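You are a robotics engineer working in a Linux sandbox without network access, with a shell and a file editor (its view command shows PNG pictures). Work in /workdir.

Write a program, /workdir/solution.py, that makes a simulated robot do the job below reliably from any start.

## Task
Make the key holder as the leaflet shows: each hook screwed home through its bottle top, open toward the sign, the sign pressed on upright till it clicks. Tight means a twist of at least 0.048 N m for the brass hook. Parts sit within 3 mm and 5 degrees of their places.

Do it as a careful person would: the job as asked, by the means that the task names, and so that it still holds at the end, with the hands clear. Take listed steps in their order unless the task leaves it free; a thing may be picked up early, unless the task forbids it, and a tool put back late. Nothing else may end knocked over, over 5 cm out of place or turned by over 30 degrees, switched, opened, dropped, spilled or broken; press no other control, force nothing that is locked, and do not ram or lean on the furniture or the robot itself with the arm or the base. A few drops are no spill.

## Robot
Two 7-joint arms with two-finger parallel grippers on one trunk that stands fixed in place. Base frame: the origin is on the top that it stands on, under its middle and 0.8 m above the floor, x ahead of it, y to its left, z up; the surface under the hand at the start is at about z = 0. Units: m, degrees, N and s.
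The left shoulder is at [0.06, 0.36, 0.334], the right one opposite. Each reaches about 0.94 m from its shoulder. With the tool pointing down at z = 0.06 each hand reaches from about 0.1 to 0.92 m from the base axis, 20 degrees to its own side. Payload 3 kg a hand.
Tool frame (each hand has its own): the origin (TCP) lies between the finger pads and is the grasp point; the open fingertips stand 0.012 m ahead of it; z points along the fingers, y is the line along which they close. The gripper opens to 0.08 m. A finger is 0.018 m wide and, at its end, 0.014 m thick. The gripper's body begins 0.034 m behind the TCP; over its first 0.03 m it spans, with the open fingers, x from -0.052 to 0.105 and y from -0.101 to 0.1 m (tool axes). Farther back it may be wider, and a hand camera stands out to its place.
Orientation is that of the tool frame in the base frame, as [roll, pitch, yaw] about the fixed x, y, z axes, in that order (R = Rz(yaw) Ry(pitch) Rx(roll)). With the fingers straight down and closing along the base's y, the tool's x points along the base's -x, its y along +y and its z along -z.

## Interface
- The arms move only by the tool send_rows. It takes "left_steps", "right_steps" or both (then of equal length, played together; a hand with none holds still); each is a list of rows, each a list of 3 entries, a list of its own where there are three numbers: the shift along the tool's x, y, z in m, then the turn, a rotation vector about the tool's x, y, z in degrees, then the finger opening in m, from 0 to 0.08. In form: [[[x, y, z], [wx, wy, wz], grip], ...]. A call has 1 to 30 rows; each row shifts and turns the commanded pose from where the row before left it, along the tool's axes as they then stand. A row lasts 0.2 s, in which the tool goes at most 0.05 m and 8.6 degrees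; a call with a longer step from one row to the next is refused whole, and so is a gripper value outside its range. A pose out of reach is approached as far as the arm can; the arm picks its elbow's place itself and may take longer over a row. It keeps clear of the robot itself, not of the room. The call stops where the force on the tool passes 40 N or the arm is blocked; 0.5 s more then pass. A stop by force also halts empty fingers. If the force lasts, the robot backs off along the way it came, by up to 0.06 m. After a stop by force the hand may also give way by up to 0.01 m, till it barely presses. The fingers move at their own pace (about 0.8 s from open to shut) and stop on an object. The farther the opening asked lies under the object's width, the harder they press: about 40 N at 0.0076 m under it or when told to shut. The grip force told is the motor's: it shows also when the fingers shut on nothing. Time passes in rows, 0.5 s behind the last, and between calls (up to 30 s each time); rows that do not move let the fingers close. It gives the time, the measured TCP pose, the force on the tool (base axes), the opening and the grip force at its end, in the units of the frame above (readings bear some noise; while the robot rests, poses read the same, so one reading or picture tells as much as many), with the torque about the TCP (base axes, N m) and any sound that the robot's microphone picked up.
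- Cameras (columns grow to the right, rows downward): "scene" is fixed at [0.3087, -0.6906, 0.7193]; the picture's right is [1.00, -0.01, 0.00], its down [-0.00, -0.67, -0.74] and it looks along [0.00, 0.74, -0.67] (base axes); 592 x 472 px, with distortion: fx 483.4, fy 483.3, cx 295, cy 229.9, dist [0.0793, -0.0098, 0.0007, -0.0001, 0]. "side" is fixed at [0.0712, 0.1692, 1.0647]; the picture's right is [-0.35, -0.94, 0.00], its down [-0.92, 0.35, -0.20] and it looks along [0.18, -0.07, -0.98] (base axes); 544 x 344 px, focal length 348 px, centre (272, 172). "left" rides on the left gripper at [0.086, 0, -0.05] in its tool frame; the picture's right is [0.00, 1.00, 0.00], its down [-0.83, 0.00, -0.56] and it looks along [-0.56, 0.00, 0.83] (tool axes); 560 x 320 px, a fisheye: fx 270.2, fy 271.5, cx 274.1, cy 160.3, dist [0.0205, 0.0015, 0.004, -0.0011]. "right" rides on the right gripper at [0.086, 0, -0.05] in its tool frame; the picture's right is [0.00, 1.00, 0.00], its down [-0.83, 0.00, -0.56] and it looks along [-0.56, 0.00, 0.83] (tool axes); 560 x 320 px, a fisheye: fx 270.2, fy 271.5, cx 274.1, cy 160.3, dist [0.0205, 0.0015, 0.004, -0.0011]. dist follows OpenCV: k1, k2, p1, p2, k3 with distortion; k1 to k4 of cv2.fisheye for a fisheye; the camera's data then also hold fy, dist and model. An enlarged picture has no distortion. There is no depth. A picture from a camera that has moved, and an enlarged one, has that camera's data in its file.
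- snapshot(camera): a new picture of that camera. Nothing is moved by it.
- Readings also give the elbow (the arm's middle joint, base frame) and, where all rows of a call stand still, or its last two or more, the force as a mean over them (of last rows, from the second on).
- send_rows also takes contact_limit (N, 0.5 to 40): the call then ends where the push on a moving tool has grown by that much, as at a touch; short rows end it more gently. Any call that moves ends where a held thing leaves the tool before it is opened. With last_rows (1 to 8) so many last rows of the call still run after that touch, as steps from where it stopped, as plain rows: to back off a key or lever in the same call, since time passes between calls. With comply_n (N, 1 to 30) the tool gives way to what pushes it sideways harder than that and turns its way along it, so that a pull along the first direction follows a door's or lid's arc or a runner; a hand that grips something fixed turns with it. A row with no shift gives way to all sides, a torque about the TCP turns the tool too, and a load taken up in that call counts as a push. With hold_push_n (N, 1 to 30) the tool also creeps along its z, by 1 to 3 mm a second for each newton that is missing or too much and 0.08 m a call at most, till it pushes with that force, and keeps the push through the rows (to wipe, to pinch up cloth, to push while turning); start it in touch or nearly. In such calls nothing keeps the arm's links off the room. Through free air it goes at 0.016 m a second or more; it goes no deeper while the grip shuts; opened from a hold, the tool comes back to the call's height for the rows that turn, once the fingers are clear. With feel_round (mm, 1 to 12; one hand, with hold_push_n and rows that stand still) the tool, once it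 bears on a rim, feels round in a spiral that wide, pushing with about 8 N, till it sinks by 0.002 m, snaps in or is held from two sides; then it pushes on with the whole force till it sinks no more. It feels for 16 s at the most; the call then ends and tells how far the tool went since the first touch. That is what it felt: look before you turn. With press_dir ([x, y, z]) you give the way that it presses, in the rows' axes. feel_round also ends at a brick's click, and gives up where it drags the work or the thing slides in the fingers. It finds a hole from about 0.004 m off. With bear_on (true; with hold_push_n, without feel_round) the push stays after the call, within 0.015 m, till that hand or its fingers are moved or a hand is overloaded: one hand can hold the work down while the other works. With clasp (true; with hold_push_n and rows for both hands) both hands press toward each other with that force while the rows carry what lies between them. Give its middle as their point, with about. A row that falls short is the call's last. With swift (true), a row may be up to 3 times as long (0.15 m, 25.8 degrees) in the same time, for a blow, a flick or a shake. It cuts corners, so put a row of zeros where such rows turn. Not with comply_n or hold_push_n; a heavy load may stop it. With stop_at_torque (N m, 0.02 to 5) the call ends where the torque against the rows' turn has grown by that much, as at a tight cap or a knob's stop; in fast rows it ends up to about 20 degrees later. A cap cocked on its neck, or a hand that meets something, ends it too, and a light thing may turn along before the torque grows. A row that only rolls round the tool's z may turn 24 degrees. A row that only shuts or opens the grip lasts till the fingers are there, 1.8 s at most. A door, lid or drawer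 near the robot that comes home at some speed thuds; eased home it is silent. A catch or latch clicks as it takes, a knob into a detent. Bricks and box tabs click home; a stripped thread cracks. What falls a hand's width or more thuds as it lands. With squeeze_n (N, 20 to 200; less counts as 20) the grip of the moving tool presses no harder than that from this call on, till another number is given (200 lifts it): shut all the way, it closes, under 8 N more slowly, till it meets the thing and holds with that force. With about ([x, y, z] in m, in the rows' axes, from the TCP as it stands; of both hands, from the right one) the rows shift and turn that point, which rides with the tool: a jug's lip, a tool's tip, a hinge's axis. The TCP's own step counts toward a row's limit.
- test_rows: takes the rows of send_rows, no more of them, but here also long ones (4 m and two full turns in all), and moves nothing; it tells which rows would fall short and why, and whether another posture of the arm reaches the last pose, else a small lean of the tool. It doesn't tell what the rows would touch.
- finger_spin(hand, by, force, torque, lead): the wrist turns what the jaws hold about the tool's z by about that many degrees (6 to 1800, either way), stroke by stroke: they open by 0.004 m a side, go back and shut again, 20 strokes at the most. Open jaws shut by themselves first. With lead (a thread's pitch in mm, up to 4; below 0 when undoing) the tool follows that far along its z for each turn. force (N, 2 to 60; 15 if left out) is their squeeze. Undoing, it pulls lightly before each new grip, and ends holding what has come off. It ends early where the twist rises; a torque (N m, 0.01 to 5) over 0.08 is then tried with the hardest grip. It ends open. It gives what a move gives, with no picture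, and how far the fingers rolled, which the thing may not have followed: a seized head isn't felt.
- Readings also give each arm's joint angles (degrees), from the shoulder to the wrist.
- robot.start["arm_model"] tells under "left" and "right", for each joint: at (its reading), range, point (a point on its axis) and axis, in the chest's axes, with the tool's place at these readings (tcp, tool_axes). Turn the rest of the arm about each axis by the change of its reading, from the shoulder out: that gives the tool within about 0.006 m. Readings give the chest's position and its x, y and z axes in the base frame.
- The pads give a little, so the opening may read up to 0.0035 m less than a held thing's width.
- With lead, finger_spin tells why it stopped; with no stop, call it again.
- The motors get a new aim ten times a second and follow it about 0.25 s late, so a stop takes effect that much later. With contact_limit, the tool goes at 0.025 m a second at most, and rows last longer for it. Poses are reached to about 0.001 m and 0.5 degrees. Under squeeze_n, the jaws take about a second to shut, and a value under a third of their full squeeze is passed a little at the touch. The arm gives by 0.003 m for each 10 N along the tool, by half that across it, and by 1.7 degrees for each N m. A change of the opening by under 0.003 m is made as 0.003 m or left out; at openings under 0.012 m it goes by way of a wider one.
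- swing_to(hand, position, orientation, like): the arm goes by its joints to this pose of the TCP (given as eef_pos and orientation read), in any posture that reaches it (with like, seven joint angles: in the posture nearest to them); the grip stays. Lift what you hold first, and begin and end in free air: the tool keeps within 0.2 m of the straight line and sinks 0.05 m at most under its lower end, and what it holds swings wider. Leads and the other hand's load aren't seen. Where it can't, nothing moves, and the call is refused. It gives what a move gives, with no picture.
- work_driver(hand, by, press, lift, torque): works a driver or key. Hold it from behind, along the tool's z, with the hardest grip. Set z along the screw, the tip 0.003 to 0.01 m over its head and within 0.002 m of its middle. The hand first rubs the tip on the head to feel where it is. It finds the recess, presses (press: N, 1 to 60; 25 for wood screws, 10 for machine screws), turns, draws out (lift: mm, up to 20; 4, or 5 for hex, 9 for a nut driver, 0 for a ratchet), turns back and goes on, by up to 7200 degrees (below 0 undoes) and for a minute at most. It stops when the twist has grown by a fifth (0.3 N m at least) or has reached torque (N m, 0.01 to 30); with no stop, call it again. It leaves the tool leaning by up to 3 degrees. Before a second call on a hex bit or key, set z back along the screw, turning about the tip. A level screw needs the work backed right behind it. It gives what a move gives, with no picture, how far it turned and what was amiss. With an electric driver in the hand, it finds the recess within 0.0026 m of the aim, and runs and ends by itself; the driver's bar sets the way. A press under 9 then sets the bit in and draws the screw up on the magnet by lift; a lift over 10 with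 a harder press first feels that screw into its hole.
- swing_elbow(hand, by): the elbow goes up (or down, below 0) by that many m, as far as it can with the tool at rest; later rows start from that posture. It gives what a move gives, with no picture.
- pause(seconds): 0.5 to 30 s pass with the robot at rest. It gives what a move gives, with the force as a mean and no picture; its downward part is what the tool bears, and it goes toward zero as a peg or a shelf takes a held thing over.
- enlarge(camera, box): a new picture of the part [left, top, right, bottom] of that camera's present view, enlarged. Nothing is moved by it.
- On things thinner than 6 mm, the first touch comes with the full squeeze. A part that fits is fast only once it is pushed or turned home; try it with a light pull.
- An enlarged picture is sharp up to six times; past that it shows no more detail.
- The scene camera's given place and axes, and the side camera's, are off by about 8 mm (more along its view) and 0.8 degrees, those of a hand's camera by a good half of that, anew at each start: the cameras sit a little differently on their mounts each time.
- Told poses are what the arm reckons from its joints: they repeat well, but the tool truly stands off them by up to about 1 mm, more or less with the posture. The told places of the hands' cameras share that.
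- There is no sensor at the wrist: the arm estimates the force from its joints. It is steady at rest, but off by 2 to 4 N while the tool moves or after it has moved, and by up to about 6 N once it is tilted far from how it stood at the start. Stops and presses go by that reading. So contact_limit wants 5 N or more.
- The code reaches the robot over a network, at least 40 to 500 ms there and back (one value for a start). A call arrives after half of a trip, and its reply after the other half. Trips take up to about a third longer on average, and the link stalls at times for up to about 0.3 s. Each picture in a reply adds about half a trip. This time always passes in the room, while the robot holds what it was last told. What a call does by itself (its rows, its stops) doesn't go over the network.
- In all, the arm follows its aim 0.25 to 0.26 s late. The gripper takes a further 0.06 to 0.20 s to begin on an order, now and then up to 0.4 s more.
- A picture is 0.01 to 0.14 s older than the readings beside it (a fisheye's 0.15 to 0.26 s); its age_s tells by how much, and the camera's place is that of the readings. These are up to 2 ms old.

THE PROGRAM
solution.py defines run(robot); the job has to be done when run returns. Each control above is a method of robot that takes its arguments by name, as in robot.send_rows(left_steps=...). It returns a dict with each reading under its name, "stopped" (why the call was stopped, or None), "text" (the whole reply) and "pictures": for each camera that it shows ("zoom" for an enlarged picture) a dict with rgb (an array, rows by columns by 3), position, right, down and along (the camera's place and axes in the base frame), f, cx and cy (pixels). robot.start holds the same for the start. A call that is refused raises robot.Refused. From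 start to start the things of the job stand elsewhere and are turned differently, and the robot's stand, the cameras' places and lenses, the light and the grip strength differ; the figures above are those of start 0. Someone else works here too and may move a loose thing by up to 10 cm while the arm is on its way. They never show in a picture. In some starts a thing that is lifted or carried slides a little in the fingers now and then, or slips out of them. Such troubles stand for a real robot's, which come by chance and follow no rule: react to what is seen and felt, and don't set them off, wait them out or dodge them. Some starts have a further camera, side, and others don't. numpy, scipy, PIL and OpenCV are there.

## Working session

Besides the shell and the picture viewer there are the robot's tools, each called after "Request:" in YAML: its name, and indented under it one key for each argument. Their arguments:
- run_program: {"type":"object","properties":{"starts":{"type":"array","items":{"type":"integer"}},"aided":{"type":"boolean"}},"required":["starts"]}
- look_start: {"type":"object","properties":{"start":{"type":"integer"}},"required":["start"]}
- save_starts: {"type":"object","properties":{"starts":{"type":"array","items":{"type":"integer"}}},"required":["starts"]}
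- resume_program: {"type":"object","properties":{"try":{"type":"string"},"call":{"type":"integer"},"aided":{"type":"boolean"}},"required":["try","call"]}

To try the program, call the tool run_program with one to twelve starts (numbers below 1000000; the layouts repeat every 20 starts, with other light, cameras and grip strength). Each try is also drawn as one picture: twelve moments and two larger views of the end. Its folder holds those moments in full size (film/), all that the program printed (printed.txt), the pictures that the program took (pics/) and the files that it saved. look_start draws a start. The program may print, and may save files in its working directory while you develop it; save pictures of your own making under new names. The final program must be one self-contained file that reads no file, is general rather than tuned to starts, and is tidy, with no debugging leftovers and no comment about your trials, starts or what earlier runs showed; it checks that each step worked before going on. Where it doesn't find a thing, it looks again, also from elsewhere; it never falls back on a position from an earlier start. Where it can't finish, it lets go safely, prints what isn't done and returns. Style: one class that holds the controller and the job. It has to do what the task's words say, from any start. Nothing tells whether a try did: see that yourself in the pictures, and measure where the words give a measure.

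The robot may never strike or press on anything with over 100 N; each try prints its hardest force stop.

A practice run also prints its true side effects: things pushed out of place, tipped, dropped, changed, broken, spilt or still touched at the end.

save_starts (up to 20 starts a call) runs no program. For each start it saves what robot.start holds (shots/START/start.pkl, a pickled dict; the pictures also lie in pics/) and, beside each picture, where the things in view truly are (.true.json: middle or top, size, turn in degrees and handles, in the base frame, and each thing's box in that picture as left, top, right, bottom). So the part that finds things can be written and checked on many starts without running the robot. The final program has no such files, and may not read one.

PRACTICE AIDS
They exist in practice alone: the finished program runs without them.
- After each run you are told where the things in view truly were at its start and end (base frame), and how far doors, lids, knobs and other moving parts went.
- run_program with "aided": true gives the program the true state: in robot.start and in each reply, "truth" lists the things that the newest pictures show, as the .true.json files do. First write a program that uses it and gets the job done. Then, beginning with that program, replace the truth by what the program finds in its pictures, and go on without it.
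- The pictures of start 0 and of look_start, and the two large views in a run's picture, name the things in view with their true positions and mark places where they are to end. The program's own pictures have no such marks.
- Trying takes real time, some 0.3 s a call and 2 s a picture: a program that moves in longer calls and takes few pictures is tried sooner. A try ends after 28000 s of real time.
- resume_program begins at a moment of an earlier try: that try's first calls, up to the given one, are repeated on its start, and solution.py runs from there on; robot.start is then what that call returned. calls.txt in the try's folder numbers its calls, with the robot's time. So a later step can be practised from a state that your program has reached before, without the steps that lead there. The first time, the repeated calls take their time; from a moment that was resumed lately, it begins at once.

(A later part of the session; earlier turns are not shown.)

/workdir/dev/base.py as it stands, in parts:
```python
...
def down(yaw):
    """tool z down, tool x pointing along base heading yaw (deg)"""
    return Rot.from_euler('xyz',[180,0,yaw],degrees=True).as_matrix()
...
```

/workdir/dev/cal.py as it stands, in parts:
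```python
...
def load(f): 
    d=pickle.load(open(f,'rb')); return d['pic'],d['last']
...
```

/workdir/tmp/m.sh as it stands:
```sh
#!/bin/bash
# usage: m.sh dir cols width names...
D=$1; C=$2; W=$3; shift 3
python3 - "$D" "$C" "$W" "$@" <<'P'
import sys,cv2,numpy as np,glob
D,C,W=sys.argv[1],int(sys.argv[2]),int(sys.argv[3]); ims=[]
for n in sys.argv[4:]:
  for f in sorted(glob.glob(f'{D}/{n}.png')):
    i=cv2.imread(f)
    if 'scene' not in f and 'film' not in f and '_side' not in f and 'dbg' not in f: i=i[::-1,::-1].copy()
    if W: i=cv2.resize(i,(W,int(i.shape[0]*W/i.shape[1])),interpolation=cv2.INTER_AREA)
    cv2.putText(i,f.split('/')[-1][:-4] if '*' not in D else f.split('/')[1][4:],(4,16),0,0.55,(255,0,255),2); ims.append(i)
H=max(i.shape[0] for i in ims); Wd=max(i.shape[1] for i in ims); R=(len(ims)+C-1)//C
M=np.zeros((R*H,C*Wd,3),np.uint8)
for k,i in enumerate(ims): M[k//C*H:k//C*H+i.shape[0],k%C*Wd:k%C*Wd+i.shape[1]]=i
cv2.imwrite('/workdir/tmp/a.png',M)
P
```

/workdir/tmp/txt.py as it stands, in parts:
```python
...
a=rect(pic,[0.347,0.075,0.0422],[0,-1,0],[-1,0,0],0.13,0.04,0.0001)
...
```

View /workdir/tmp/a.png

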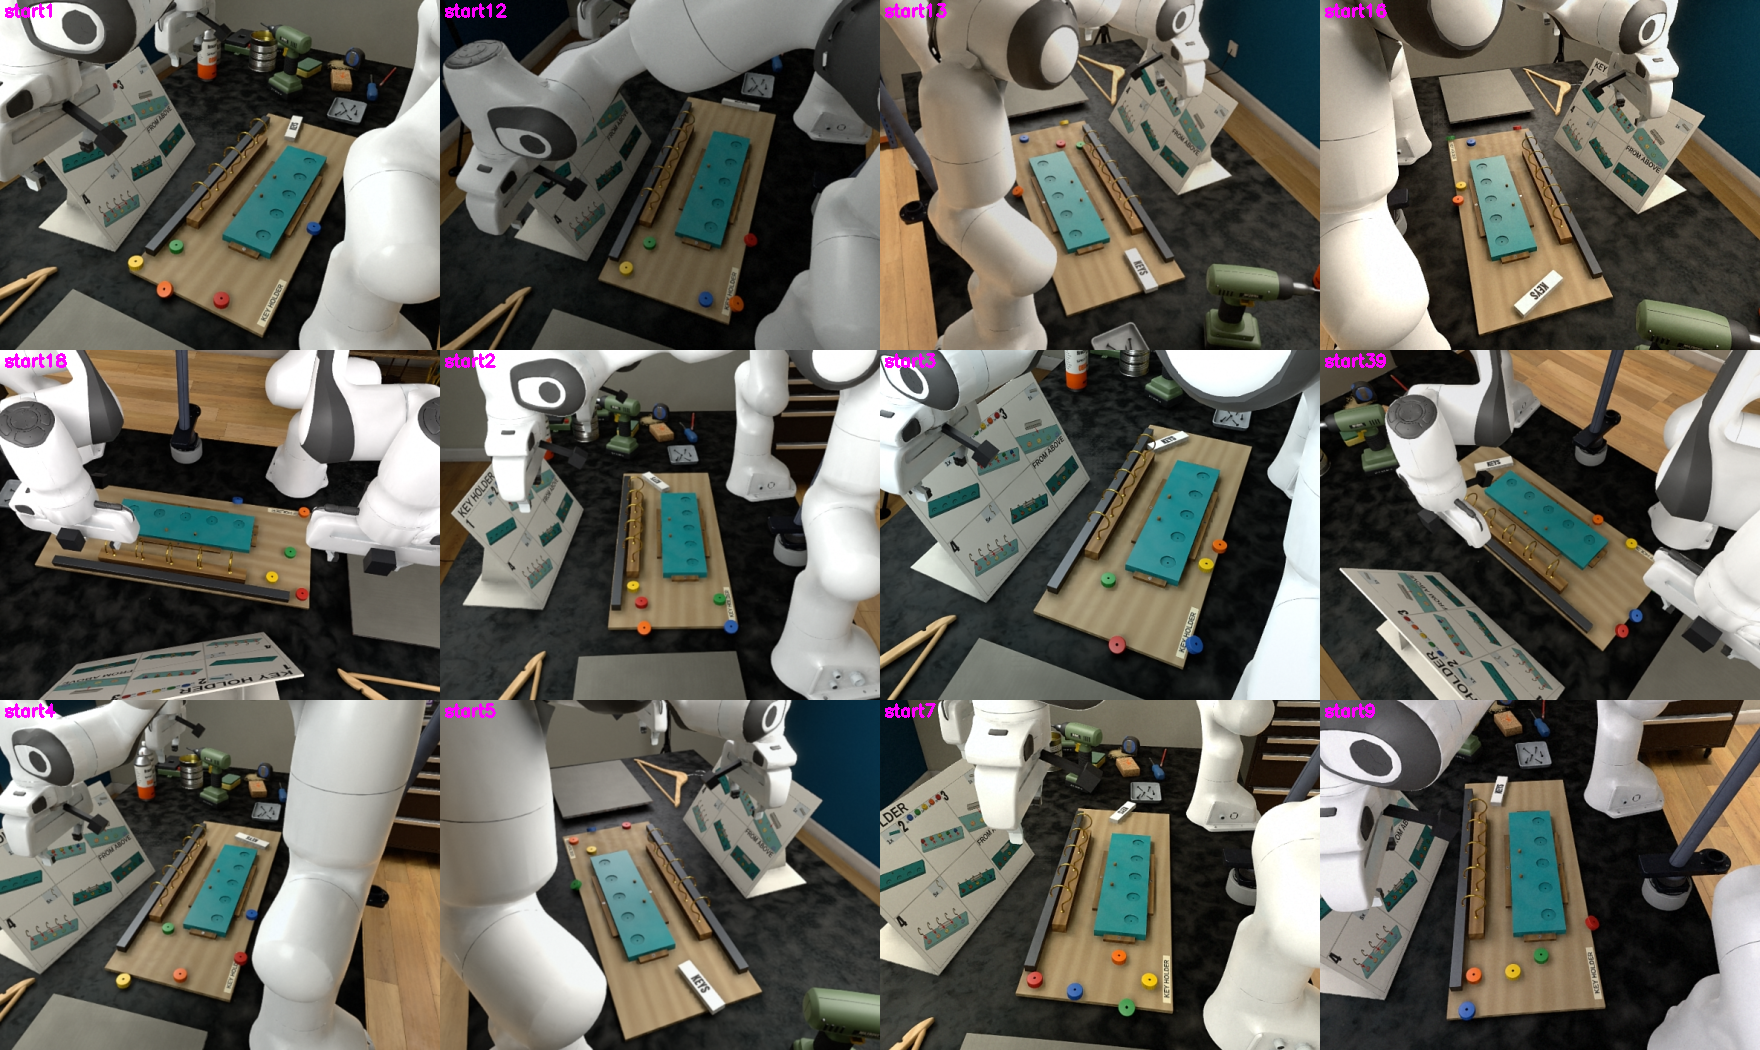

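```bash
cd /workdir && python3 - <<'P'
import cv2,numpy as np
im=cv2.imread('tmp/sign_rect.png'); print(im.shape)
M=cv2.getRotationMatrix2D((660,194),0,1)
c=im[60:330,420:900]; c=cv2.resize(c,None,fx=3,fy=3,interpolation=cv2.INTER_CUBIC)
cv2.imwrite('tmp/a.png',np.vstack([cv2.resize(im,(1440,443)),c]))
P
cat tmp/txt.py; tmp/m.sh runs/013_start0 3 560 a0 a1 a2 a3 a4 a5; cp tmp/a.png tmp/b.png; python3 - <<'P'
import cv2,numpy as np
im=cv2.imread('/workdir/tmp/sign_rect.png')
c=im[60:330,420:900]; c=cv2.resize(c,None,fx=3,fy=3,interpolation=cv2.INTER_CUBIC)
cv2.imwrite('/workdir/tmp/a.png',np.vstack([cv2.resize(im,(1440,443)),c]))
P
```

```text
(400, 1300, 3)
import sys; sys.path.insert(0,'dev'); sys.path.insert(0,'tmp')
from meas import *
pic=fix(load('runs/013_start0/a4.pkl')[0],c)
a=rect(pic,[0.347,0.075,0.0422],[0,-1,0],[-1,0,0],0.13,0.04,0.0001)
pic=fix(load('runs/013_start0/a0.pkl')[0],c)
an=np.radians(-152); u=np.array([np.cos(an),np.sin(an),0]); v=np.array([-u[1],u[0],0])
b=rect(pic,np.array([0.27,-0.3,0.023])-0.065*u+0.02*v,u,-v,0.13,0.04,0.0001)
cv2.imwrite('tmp/sign_rect.png',a)
cv2.imwrite('tmp/a.png',np.vstack([grid(a.copy(),0.0001,0.005,-0.065,1,0.02,-1),grid(b,0.0001,0.005,-0.065,1,0.02,-1)]))
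```

View /workdir/tmp/a.png

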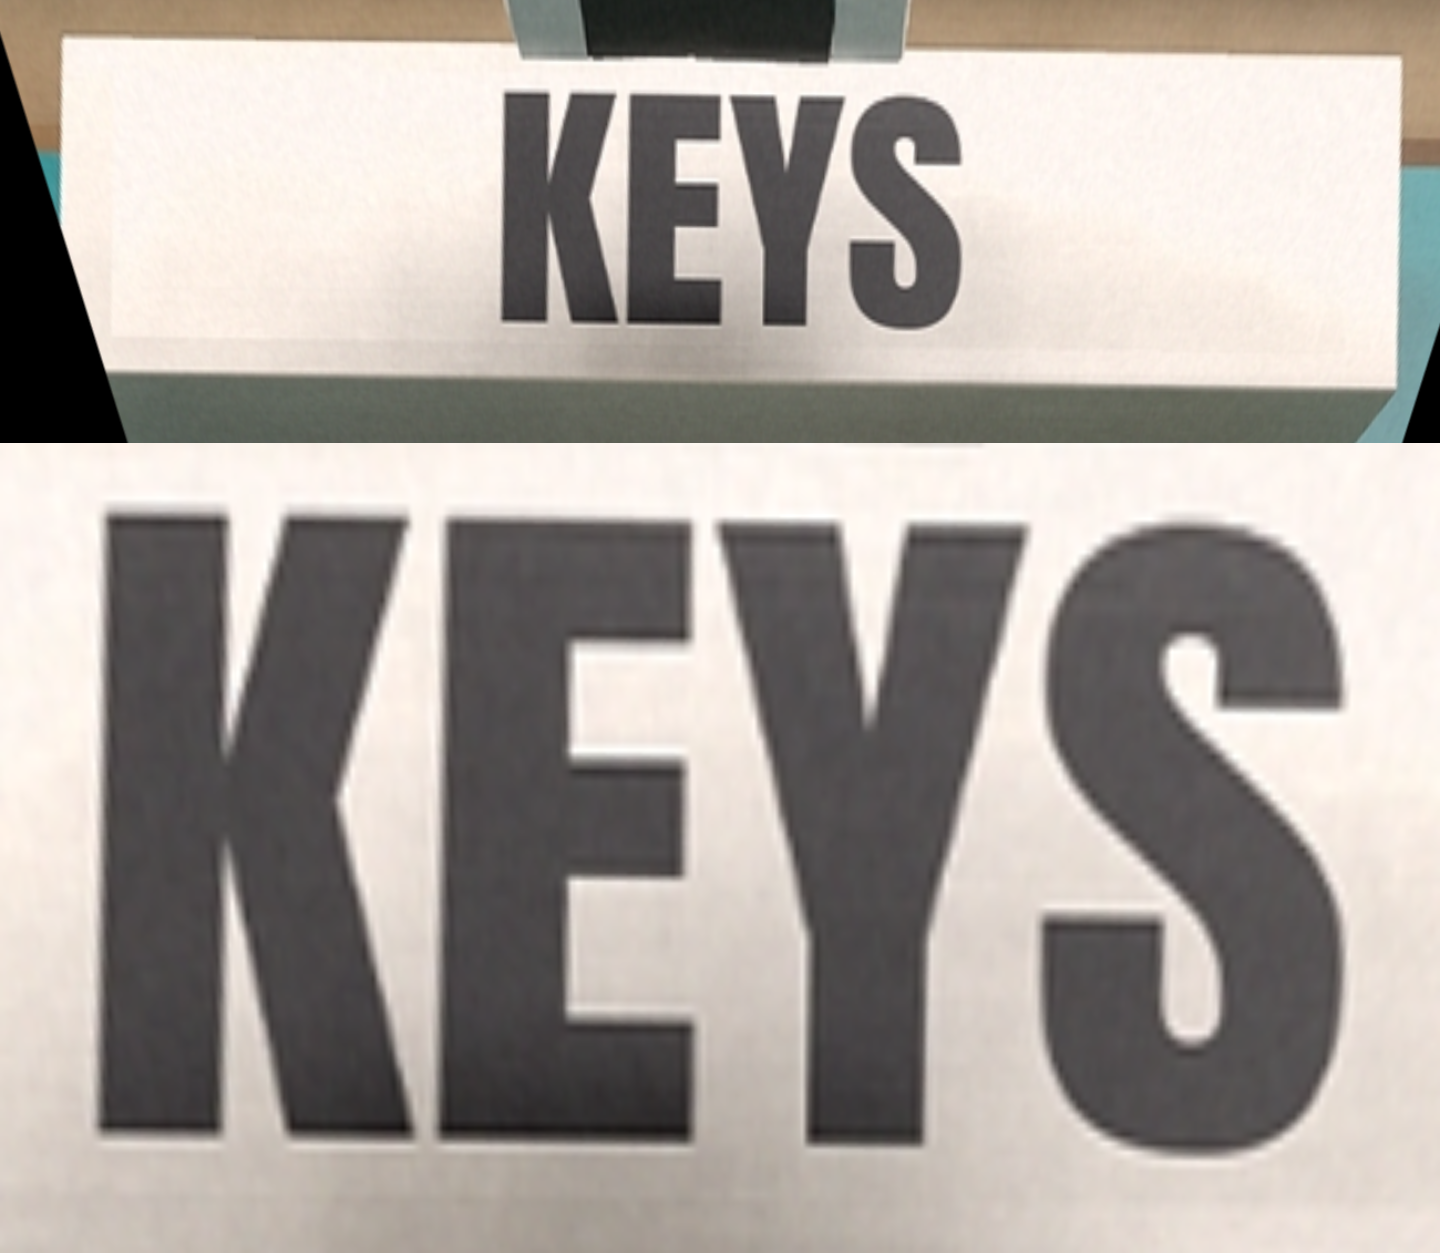

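View /workdir/tmp/b.png

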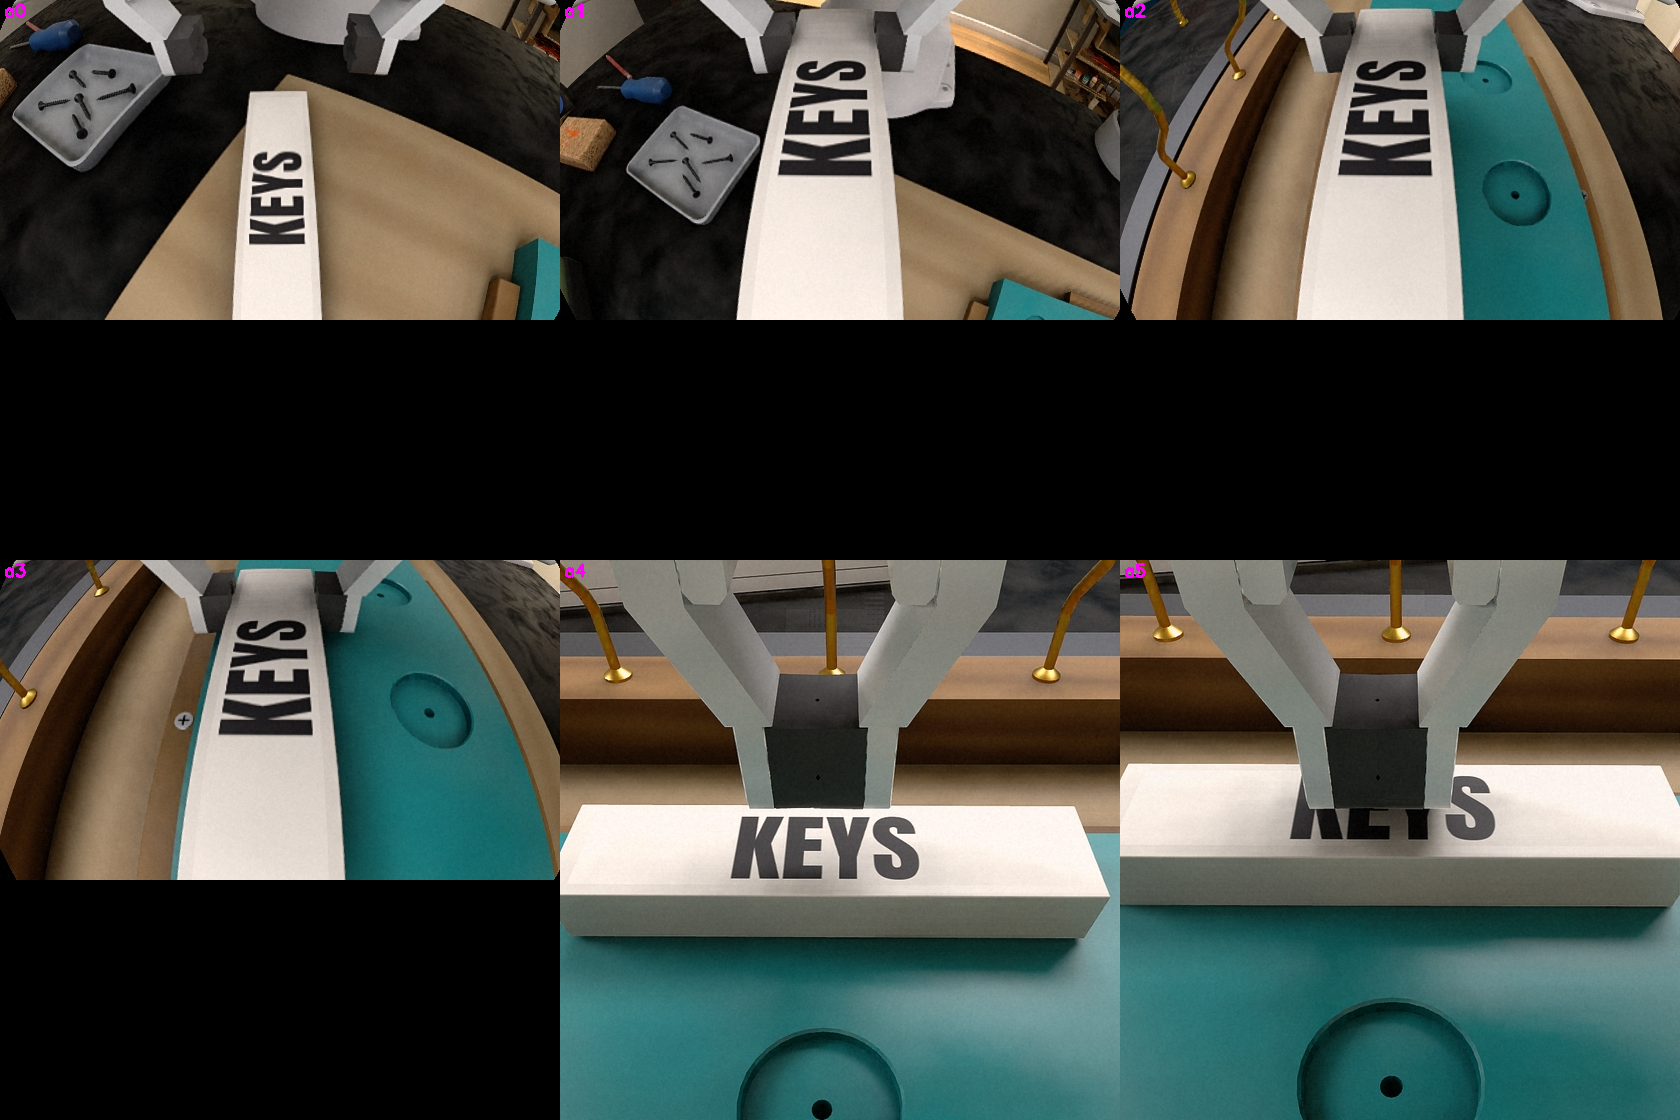

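```bash
cd /workdir && python3 - <<'P'
import cv2,numpy as np
im=cv2.imread('tmp/sign_rect.png').astype(float); g=im[:,:,2]
def edge_line(pts_fn):
    return pts_fn
# fit the four face edges
def col_edge(x,y0,y1,ch):
    p=cv2.GaussianBlur(im,(0,0),1)[y0:y1,x,ch]; d=np.abs(np.gradient(p)); i=d.argmax(); w=d[i-2:i+3]; return y0+(w*np.arange(i-2,i+3)).sum()/w.sum()
def row_edge(y,x0,x1,ch):
    p=cv2.GaussianBlur(im,(0,0),1)[y,x0:x1,ch]; d=np.abs(np.gradient(p)); i=d.argmax(); w=d[i-2:i+3]; return x0+(w*np.arange(i-2,i+3)).sum()/w.sum()
xs=list(range(100,430,20))+list(range(860,1240,20))
top=np.polyfit(xs,[col_edge(x,20,70,0) for x in xs],1); xs=list(range(130,1240,20)); bot=np.polyfit(xs,[col_edge(x,320,365,0) for x in xs],1)
ys=list(range(45,125,5)); le=np.polyfit(ys,[row_edge(y,40,75,0) for y in ys],1); ys=list(range(65,335,5)); ri=np.polyfit(ys,[row_edge(y,1245,1280,2) for y in ys],1)
le=[ri[0],np.polyval(le,85)-ri[0]*85]
def X(h,v):
    y=100
    for _ in range(5): x=np.polyval(v,y); y=np.polyval(h,x)
    return x,y
C=np.float32([X(top,le),X(top,ri),X(bot,ri),X(bot,le)]); print(C)
H=cv2.getPerspectiveTransform(C,np.float32([[-60,15],[60,15],[60,-15],[-60,-15]]))
G=cv2.resize(g,None,fx=4,fy=4,interpolation=cv2.INTER_CUBIC); bg=cv2.GaussianBlur(cv2.dilate(G,np.ones((260,260))),(0,0),40)
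m=(G<0.5*(bg*0.93+72)).astype(np.uint8); m[:280]=0; m[1230:]=0; m[:,:1700]=0; m[:,3600:]=0
cs,_=cv2.findContours(m,cv2.RETR_EXTERNAL,cv2.CHAIN_APPROX_NONE)
for c in sorted(cs,key=lambda c:c[:,0,0].mean()):
    if len(c)<200: continue
    a=cv2.approxPolyDP(c,14,True).astype(np.float32); a=(a+0.5)/4-0.5
    print(np.round(cv2.perspectiveTransform(a,H)[:,0].astype(float),1).tolist())
P
```

```text
[[  55.966164   33.268337]
 [1265.249      50.881523]
 [1260.3136    350.4419  ]
 [  50.99045   335.27405 ]]
[[-20.4, 10.6], [-20.5, -9.7], [-16.4, -9.8], [-16.3, -0.9], [-14.3, -9.7], [-10.2, -10.0], [-12.8, 1.1], [-10.6, 10.5], [-14.6, 10.6], [-16.4, 3.3], [-16.5, 10.4]]
[[-9.2, 10.6], [-9.3, -9.9], [-1.0, -10.0], [-0.9, -6.1], [-5.1, -5.6], [-5.1, -1.3], [-1.3, -1.1], [-1.4, 2.6], [-5.2, 2.9], [-5.1, 6.4], [-1.2, 6.8], [-1.3, 10.5]]
[[-0.1, 10.6], [2.9, -3.0], [2.9, -9.9], [6.6, -10.0], [6.8, -2.9], [9.8, 10.5], [6.0, 10.5], [4.7, 4.3], [3.6, 10.5]]
[[14.5, 10.7], [12.8, 10.2], [11.5, 9.1], [10.7, 7.1], [10.7, 4.5], [11.7, 1.9], [16.0, -2.6], [16.5, -5.8], [15.8, -6.5], [14.8, -6.0], [14.4, -2.3], [10.7, -2.3], [10.7, -5.7], [11.2, -7.8], [12.4, -9.3], [16.6, -10.2], [18.3, -9.6], [19.6, -8.4], [20.4, -6.2], [20.5, -2.5], [19.4, 0.0], [15.3, 4.3], [14.4, 6.2], [15.0, 7.1], [15.9, 7.0], [16.5, 4.7], [20.2, 4.7], [20.4, 5.8], [19.6, 8.7], [18.5, 9.9], [17.1, 10.6]]
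```

```bash
mkdir -p /workdir/src && cd /workdir && cat > src/a_head.py <<'P'
"""Makes the key holder: tops into their seats, the sign onto its pegs, the hooks screwed home.

Poses are 4 x 4 matrices, lengths are metres and angles degrees. The plaque's frame lies on the
table under its middle, with x toward the hook rack and y toward the red seat.
"""
import cv2
import numpy as np
from scipy.optimize import least_squares
from scipy.spatial.transform import Rotation

MM = 0.001
UP = np.array([0.0, 0.0, 1.0])

# The arms: side of the trunk, and the turn that the last joint allows, counted from straight out.
SIDE = {'left': 1, 'right': -1}
WRIST_RANGE = {'left': (-29, 299), 'right': (61, 389)}
WRIST_BACK, WRIST_ASIDE = 0.207, 0.088
ARM_SPAN = (0.24, 0.70)
PARK_OUT, PARK_HEIGHT = 0.45, 0.38
FINGERTIP = 0.012

# Solids as (x from, x to, y from, y to, z from, z to): the hand in the tool's frame, ...
HAND = [(-0.026, 0.026, -0.102, 0.102, -0.105, -0.034), (-0.052, -0.026, -0.015, 0.015, -0.064, -0.034),
        (0.026, 0.108, -0.025, 0.025, -0.075, -0.034)]
FOREARM = (-0.06, 0.06, -0.06, 0.06, -0.30, -0.12)
# ... the camera mast in the base frame, and in the plaque's frame the board with what is fixed on it ...
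MAST = (-0.2, 0.07, -0.1, 0.1, 0.0, 1.0)
BOARD = (-0.11, 0.18, -0.35, 0.35, 0.0, 0.009)
PLAQUE = (-0.055, 0.055, -0.19, 0.19, 0.009, 0.027)
RACK = (0.115, 0.145, -0.19, 0.19, 0.009, 0.032)
FITTINGS = [(-0.068, 0.068, -0.11, 0.11, 0.009, 0.018), (-0.033, 0.033, -0.203, 0.203, 0.009, 0.018),
            (0.152, 0.172, -0.295, 0.295, 0.009, 0.033), (0.028, 0.036, 0.036, 0.044, 0.027, 0.035),
            (0.028, 0.036, -0.044, -0.036, 0.027, 0.035), RACK]
# ... and the room left to the leaflet behind the board and to the other things beside it.
KEEP_OUT = [(0.22 + 0.04 * step, 0.7, -0.2, 0.42, 0.0, 0.06 + 0.07 * step) for step in range(4)] + [
    (0.09, 0.7, -1.0, -0.46, 0.0, 0.23), (-0.11, 0.09, -1.0, -0.42, 0.0, 0.035), (-0.15, 0.7, 0.45, 1.0, 0.0, 0.035)]

# The leaflet's order of the tops, with each one's hue, the leeway of that hue and its least saturation.
TOPS = {'red': (3, 11, 0.35), 'orange': (21, 7, 0.5), 'yellow': (49, 8, 0.45),
        'green': (126, 22, 0.3), 'blue': (219, 16, 0.3)}
TEAL = (178, 16, 0.25)
SEAT_X, SEAT_PITCH, SEAT_FLOOR, SEAT_RADIUS, PILOT_RADIUS = -0.022, 0.075, 0.023, 0.016, 0.0019
TOP_RADIUS, TOP_HEIGHT, TOP_HOLE, TOP_GRIP = 0.015, 0.012, 0.0025, 0.0173
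TOP_PROFILE = [(0.015, 0.0), (0.015, 0.0110), (0.0147, 0.0117), (0.0140, 0.012)]

SIGN = (-0.06, 0.06, -0.015, 0.015, 0.0, 0.014)
SIGN_X, SIGN_GRIP = 0.032, 0.015
PEG_Y = 0.04
PEG_PROFILE = [(0.004, 0.0), (0.004, 0.006), (0.00275, 0.008)]
LETTERS = [np.array(outline) * MM for outline in (
    [(-20.5, 10.3), (-20.5, -10.2), (-16.4, -10.2), (-16.4, -0.6), (-14.3, -10.2), (-10.2, -10.2), (-12.8, 0.9),
     (-10.5, 10.3), (-14.6, 10.3), (-16.4, 2.4), (-16.4, 10.3)],
    [(-9.3, 10.3), (-9.3, -10.2), (-0.9, -10.2), (-0.9, -6.2), (-5.2, -6.2), (-5.2, -1.5), (-1.3, -1.5), (-1.3, 2.4),
     (-5.2, 2.4), (-5.2, 6.3), (-1.1, 6.3), (-1.1, 10.3)],
    [(-0.2, 10.3), (2.9, -3.3), (2.9, -10.2), (6.7, -10.2), (6.7, -3.3), (9.9, 10.3), (5.9, 10.3), (4.8, 3.6),
     (3.7, 10.3)],
    [(15.4, 10.5), (12.8, 10.0), (11.4, 8.8), (10.6, 6.8), (10.7, 4.0), (11.7, 1.6), (15.9, -2.8), (16.5, -4.3),
     (16.4, -6.2), (15.5, -6.9), (14.5, -6.1), (14.5, -2.6), (10.6, -2.6), (10.7, -6.0), (11.3, -8.3), (13.0, -9.9),
     (15.7, -10.5), (18.3, -9.9), (19.7, -8.5), (20.5, -5.9), (20.5, -2.8), (19.4, -0.2), (15.2, 4.1), (14.4, 5.9),
     (15.3, 7.0), (16.3, 6.3), (16.4, 4.4), (20.4, 4.4), (20.2, 6.9), (19.4, 8.8), (17.8, 10.1)])]

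P
cat > src/b_control.py <<'P'

class KeyHolder:
    """The controller of the two arms and their cameras, and the job that is done with them."""

    def __init__(self, robot):
        self.robot = robot
        self.reading = dict(robot.start)
        chest = np.array(robot.start['chest position'])
        self.shoulder = {hand: chest + robot.start['arm_model'][hand]['point'][0] for hand in SIDE}
        self.aim = {hand: self.measured(hand) for hand in SIDE}
        self.opening = dict.fromkeys(SIDE, 0.08)
        self.lens = {hand: robot.start['pictures'][hand] for hand in SIDE}
        self.mount = {hand: self.between(self.aim[hand], self.told_camera(self.lens[hand])) for hand in SIDE}
        self.mount_error = {hand: np.eye(4) for hand in SIDE}
        self.hand = None
        self.held = None
        self.plaque = None
        self.parts = {}

    # ---- Geometry ----

    @staticmethod
    def pose(shift=(0, 0, 0), turn=(0, 0, 0)):
        pose = np.eye(4)
        pose[:3, :3] = Rotation.from_rotvec(np.array(turn, float), degrees=True).as_matrix()
        pose[:3, 3] = shift
        return pose

    @staticmethod
    def turn_of(pose):
        return Rotation.from_matrix(pose[:3, :3]).as_rotvec(degrees=True)

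    @staticmethod
    def between(start, end):
        return np.linalg.inv(start) @ end

    @staticmethod
    def carry(pose, points):
        return np.asarray(points, float) @ pose[:3, :3].T + pose[:3, 3]

    @staticmethod
    def tilt_of(pose):
        return np.degrees(np.arccos(min(1.0, abs(pose[2, 2]))))

    @staticmethod
    def heading_of(pose):
        return np.degrees(np.arctan2(pose[1, 0], pose[0, 0]))

    @staticmethod
    def wrapped(angle, middle=0.0):
        return (angle - middle + 180) % 360 - 180 + middle

    @staticmethod
    def ring(radius, height=0.0, count=48):
        angles = np.arange(count) * 2 * np.pi / count
        return np.c_[radius * np.cos(angles), radius * np.sin(angles), np.full(count, height)]

    @staticmethod
    def filled(solid, spacing):
        spans = [np.linspace(low, high, int(np.ceil((high - low) / spacing)) + 1)
                 for low, high in np.reshape(solid, (3, 2))]
        return np.stack(np.meshgrid(*spans), -1).reshape(-1, 3)

    def raised(self, pose, height):
        return self.pose(height * UP) @ pose

    def backed(self, tool, distance):
        return tool @ self.pose((0, 0, -distance))

    def downward(self, point, heading, lean=0.0):
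        """The tool pointing down at a point, its camera toward a heading, leant about its closing line."""
        return self.pose(point, heading * UP) @ self.pose(turn=(180, 0, 0)) @ self.pose(turn=(0, lean, 0))

    def swing(self, axis, onto=UP):
        """The shortest turn that takes the direction onto to the direction axis."""
        hinge = np.cross(onto, axis)
        sine = np.linalg.norm(hinge)
        return hinge / max(sine, 1e-9) * np.degrees(np.arctan2(sine, onto @ axis))

    # ---- Reach and room ----

    def wrist(self, hand, tool):
        """How far the wrist is from the shoulder, and the last joint's turn, for a pose of the tool."""
        along = tool[:3, 2]
        flange = tool[:3, 3] - WRIST_BACK * along - self.shoulder[hand]
        outward = flange - (flange @ along) * along
        outward /= np.linalg.norm(outward)
        turn = np.degrees(np.arctan2(-tool[:3, 0] @ np.cross(along, outward), tool[:3, 0] @ outward))
        return np.linalg.norm(flange - WRIST_ASIDE * outward), self.wrapped(turn, np.mean(WRIST_RANGE[hand]))

    def strain(self, hand, tool):
        """Zero for a pose in easy reach, one at the edge of the arm's range, infinite beyond it."""
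        span, turn = self.wrist(hand, tool)
        low, high = WRIST_RANGE[hand]
        spare = min((span - ARM_SPAN[0]) / 0.05, (ARM_SPAN[1] - span) / 0.03,
                    (min(turn - low, high - turn) - 10 - self.tilt_of(tool) / 2) / 25)
        return max(0.0, 1 - spare) if spare >= 0 else np.inf

    def obstacles(self, but=None):
        """All that stands in the way, as frame, solid and the rounding of its upright edges."""
        found = [(np.eye(4), MAST, 0.0), (np.eye(4), (-1, 2, -2, 2, -1, 0.0 if self.plaque is not None else 0.28), 0.0)]
        if self.plaque is not None:
            found += [(self.plaque, solid, 0.0) for solid in [BOARD, PLAQUE] + FITTINGS + KEEP_OUT]
        for name, pose in self.parts.items():
            if name != but and not (self.held and self.held[0] == name):
                found += [(pose, solid, rounding) for solid, rounding in self.shape(name)]
        frames = np.linalg.inv(np.array([frame for frame, _, _ in found]))
        solids = np.array([solid for _, solid, _ in found]).reshape(-1, 3, 2)
        frames[:, :3, 3] -= solids.mean(2)
        return frames, np.diff(solids)[..., 0] / 2, np.array([rounding for _, _, rounding in found])

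    @staticmethod
    def shape(name):
        if name in TOPS:
            return [((-TOP_RADIUS, TOP_RADIUS, -TOP_RADIUS, TOP_RADIUS, 0.0, TOP_HEIGHT), TOP_RADIUS)]
        return [(SIGN, 0.0)] if name == 'sign' else [(HOOK_LOOP, 0.0), (HOOK_SHANK, 0.0)]

    def body(self, opening, load=None):
        """Points that fill the hand, and the part that it holds, in the tool's frame."""
        half = opening / 2
        finger = np.vstack([self.filled((-0.009, 0.009, half, half + 0.015, -0.004, FINGERTIP), 0.006),
                            self.filled((-0.01, 0.01, half + 0.006, half + 0.027, -0.034, -0.014), 0.011)])
        points = [finger, finger * (1, -1, 1), self.filled(FOREARM, 0.04)]
        points += [self.filled(solid, 0.015) for solid in HAND]
        if load:
            points += [self.carry(load[1], self.filled(solid, 0.012)) for solid, _ in self.shape(load[0])]
        return np.vstack(points)

    def room(self, pose, points, obstacles):
        """The least distance from points, given in a pose's frame, to the obstacles."""
        frames, halves, roundings = obstacles
        placed = frames @ pose
        beyond = np.abs(points @ placed[:, :3, :3].transpose(0, 2, 1) + placed[:, None, :3, 3]) - halves[:, None]
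        flat = np.maximum(beyond[..., :2] + roundings[:, None, None], 0)
        aside = np.maximum(np.hypot(flat[..., 0], flat[..., 1]) - roundings[:, None], 0)
        return np.hypot(aside, np.maximum(beyond[..., 2], 0)).min()

    # ---- Motion ----

    def measured(self, hand):
        pose = self.pose(self.reading[hand + '_eef_pos'])
        pose[:3, :3] = Rotation.from_euler('xyz', self.reading[hand + '_orientation'], degrees=True).as_matrix()
        return pose

    def width(self):
        return self.reading[self.hand + '_width']

    def rows(self, poses):
        steps = [self.between(start, end) for start, end in zip([self.aim[self.hand]] + poses, poses)]
        return [[step[:3, 3].tolist(), self.turn_of(step).tolist(), self.opening[self.hand]] for step in steps]

    def send(self, rows, **options):
        """Plays rows on the working hand. Tells whether a stop that the options ask for ended them."""
        hand = self.hand
        reply = self.robot.send_rows(**{hand + '_steps': rows}, **options)
        self.reading.update(reply)
        for shift, turn, _ in rows:
            self.aim[hand] = self.aim[hand] @ self.pose(shift, turn)
        short = 'out of reach' in reply['text']
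        if reply['stopped'] or short:
            self.aim[hand] = self.measured(hand)
        if self.held and self.width() < self.held[2] / 2:
            name, self.held = self.held[0], None
            self.parts.pop(name, None)
            raise RuntimeError(f'the {self.title(name)} left the fingers')
        if short or (reply['stopped'] and not {'contact_limit', 'stop_at_torque'} & set(options)):
            raise RuntimeError(reply['stopped'] or 'a pose was out of reach')
        return bool(reply['stopped'])

    def follow(self, poses, **options):
        rows = self.rows(poses)
        return any(self.send(rows[first:first + 30], **options) for first in range(0, len(rows), 30))

    def line(self, start, end, pace=0.04):
        shift, turn = end[:3, 3] - start[:3, 3], self.turn_of(self.between(start, end))
        count = max(1, int(np.ceil(max(np.linalg.norm(shift) / pace, np.linalg.norm(turn) / 8.4))))
        return [self.pose(shift * share) @ start @ self.pose(turn=turn * share)
                for share in np.arange(1, count + 1) / count]

    def move(self, goal, pace=0.04, rest=0, **options):
        return self.follow(self.line(self.aim[self.hand], goal, pace) + [goal] * rest, **options)

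    def settle_at(self, goal):
        """Goes to a near pose and takes out what the arm is left off it by."""
        self.move(goal, 0.02, rest=2)
        self.aim[self.hand] = self.measured(self.hand)
        if np.linalg.norm((self.aim[self.hand] - goal)[:3, 3]) > 0.3 * MM:
            self.move(goal, rest=1)

    def set_opening(self, opening, **options):
        self.opening[self.hand] = opening
        self.send([[[0, 0, 0], [0, 0, 0], opening]], **options)

    def sweep(self, start, goal):
        """Poses from start to goal that keep off the shoulder and turn the wrist the way that it can go."""
        shoulder = self.shoulder[self.hand][:2]
        ends = []
        for tool in (start, goal):
            lean = self.swing(-tool[:3, 2])
            out = tool[:2, 3] - shoulder
            heading = self.wrapped(self.heading_of(self.pose(turn=-lean) @ tool),
                                   np.degrees(np.arctan2(out[1], out[0])) + self.wrist(self.hand, tool)[1])
            ends.append(np.r_[tool[:3, 3], lean, heading, min(0.36, np.linalg.norm(out))])
        change = ends[1] - ends[0]
        count = max(1, int(np.ceil(max(np.linalg.norm(change[:3]) / 0.038, np.linalg.norm(change[3:7]) / 8))))
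        poses = []
        for state in np.linspace(ends[0], ends[1], count + 1):
            out = state[:2] - shoulder
            place = shoulder + out * max(1.0, state[7] / np.linalg.norm(out))
            poses.append(self.pose((*place, state[2]), state[3:6]) @ self.downward((0, 0, 0), state[6]))
        return poses

    def route(self, goal):
        """The lowest arch to the goal that clears all obstacles, begun and ended straight up and down."""
        start = self.aim[self.hand]
        poses = self.sweep(start, goal)
        points, obstacles = self.body(max(self.width(), self.opening[self.hand]), self.held), self.obstacles()
        lifts = np.array([next((lift for lift in np.arange(0, 0.4, 0.01)
                                if self.room(self.raised(pose, lift), points, obstacles) > 0.016), 0.0)
                          for pose in poses])
        arch = lifts.copy()
        for first in range(len(lifts)):
            for last in range(first + 2, len(lifts)):
                chord = np.linspace(lifts[first], lifts[last], last - first + 1)
                arch[first:last + 1] = np.maximum(arch[first:last + 1], chord)
        poses = [self.raised(pose, lift) for pose, lift in zip(poses, arch)]
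        poses = [start] + poses[:1] * 2 * int(arch[0] > 0) + poses[1:] + [poses[-1], goal] * int(arch[-1] > 0)
        return [pose for before, after in zip(poses, poses[1:]) for pose in self.line(before, after, 0.048)]

    def reaches(self, poses):
        """Asks the robot whether the working hand can follow these poses."""
        poses = poses[::-1][::len(poses) // 28 + 1][::-1]
        return 'every row is in reach' in self.robot.test_rows(**{self.hand + '_steps': self.rows(poses)})['text']

    def travel(self, goal, opening=None):
        if opening is not None:
            self.opening[self.hand] = opening
        self.follow(self.route(goal) + [goal] * 2)
        self.aim[self.hand] = self.measured(self.hand)

    def park(self):
        if self.hand:
            place = self.shoulder[self.hand] + (PARK_OUT, 0.17 * SIDE[self.hand], 0)
            self.travel(self.downward((*place[:2], PARK_HEIGHT), 180))
            self.hand = None

    def use(self, hand):
        """Makes this the working hand; the other one waits out of its way."""
        if self.hand != hand:
            self.park()
            self.hand = hand

    def first_in_reach(self, options):
        """Of (cost, hand, poses to pass, ...) the cheapest that the robot says it can follow."""
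        options = sorted((option for option in options if option[0] < np.inf), key=lambda option: option[0])
        refusals = dict.fromkeys(SIDE, 0)
        while options:
            option = min(options, key=lambda option: option[0] + 0.15 * refusals[option[1]]
                         + 0.4 * (option[1] != self.hand))
            options = [other for other in options if other is not option]
            self.use(option[1])
            if self.reaches(self.route(option[2][0]) + list(option[2][1:])):
                return option
            refusals[option[1]] += 1
            if sum(refusals.values()) > 40:
                break
        return None

P
```

```text
(no output)
```

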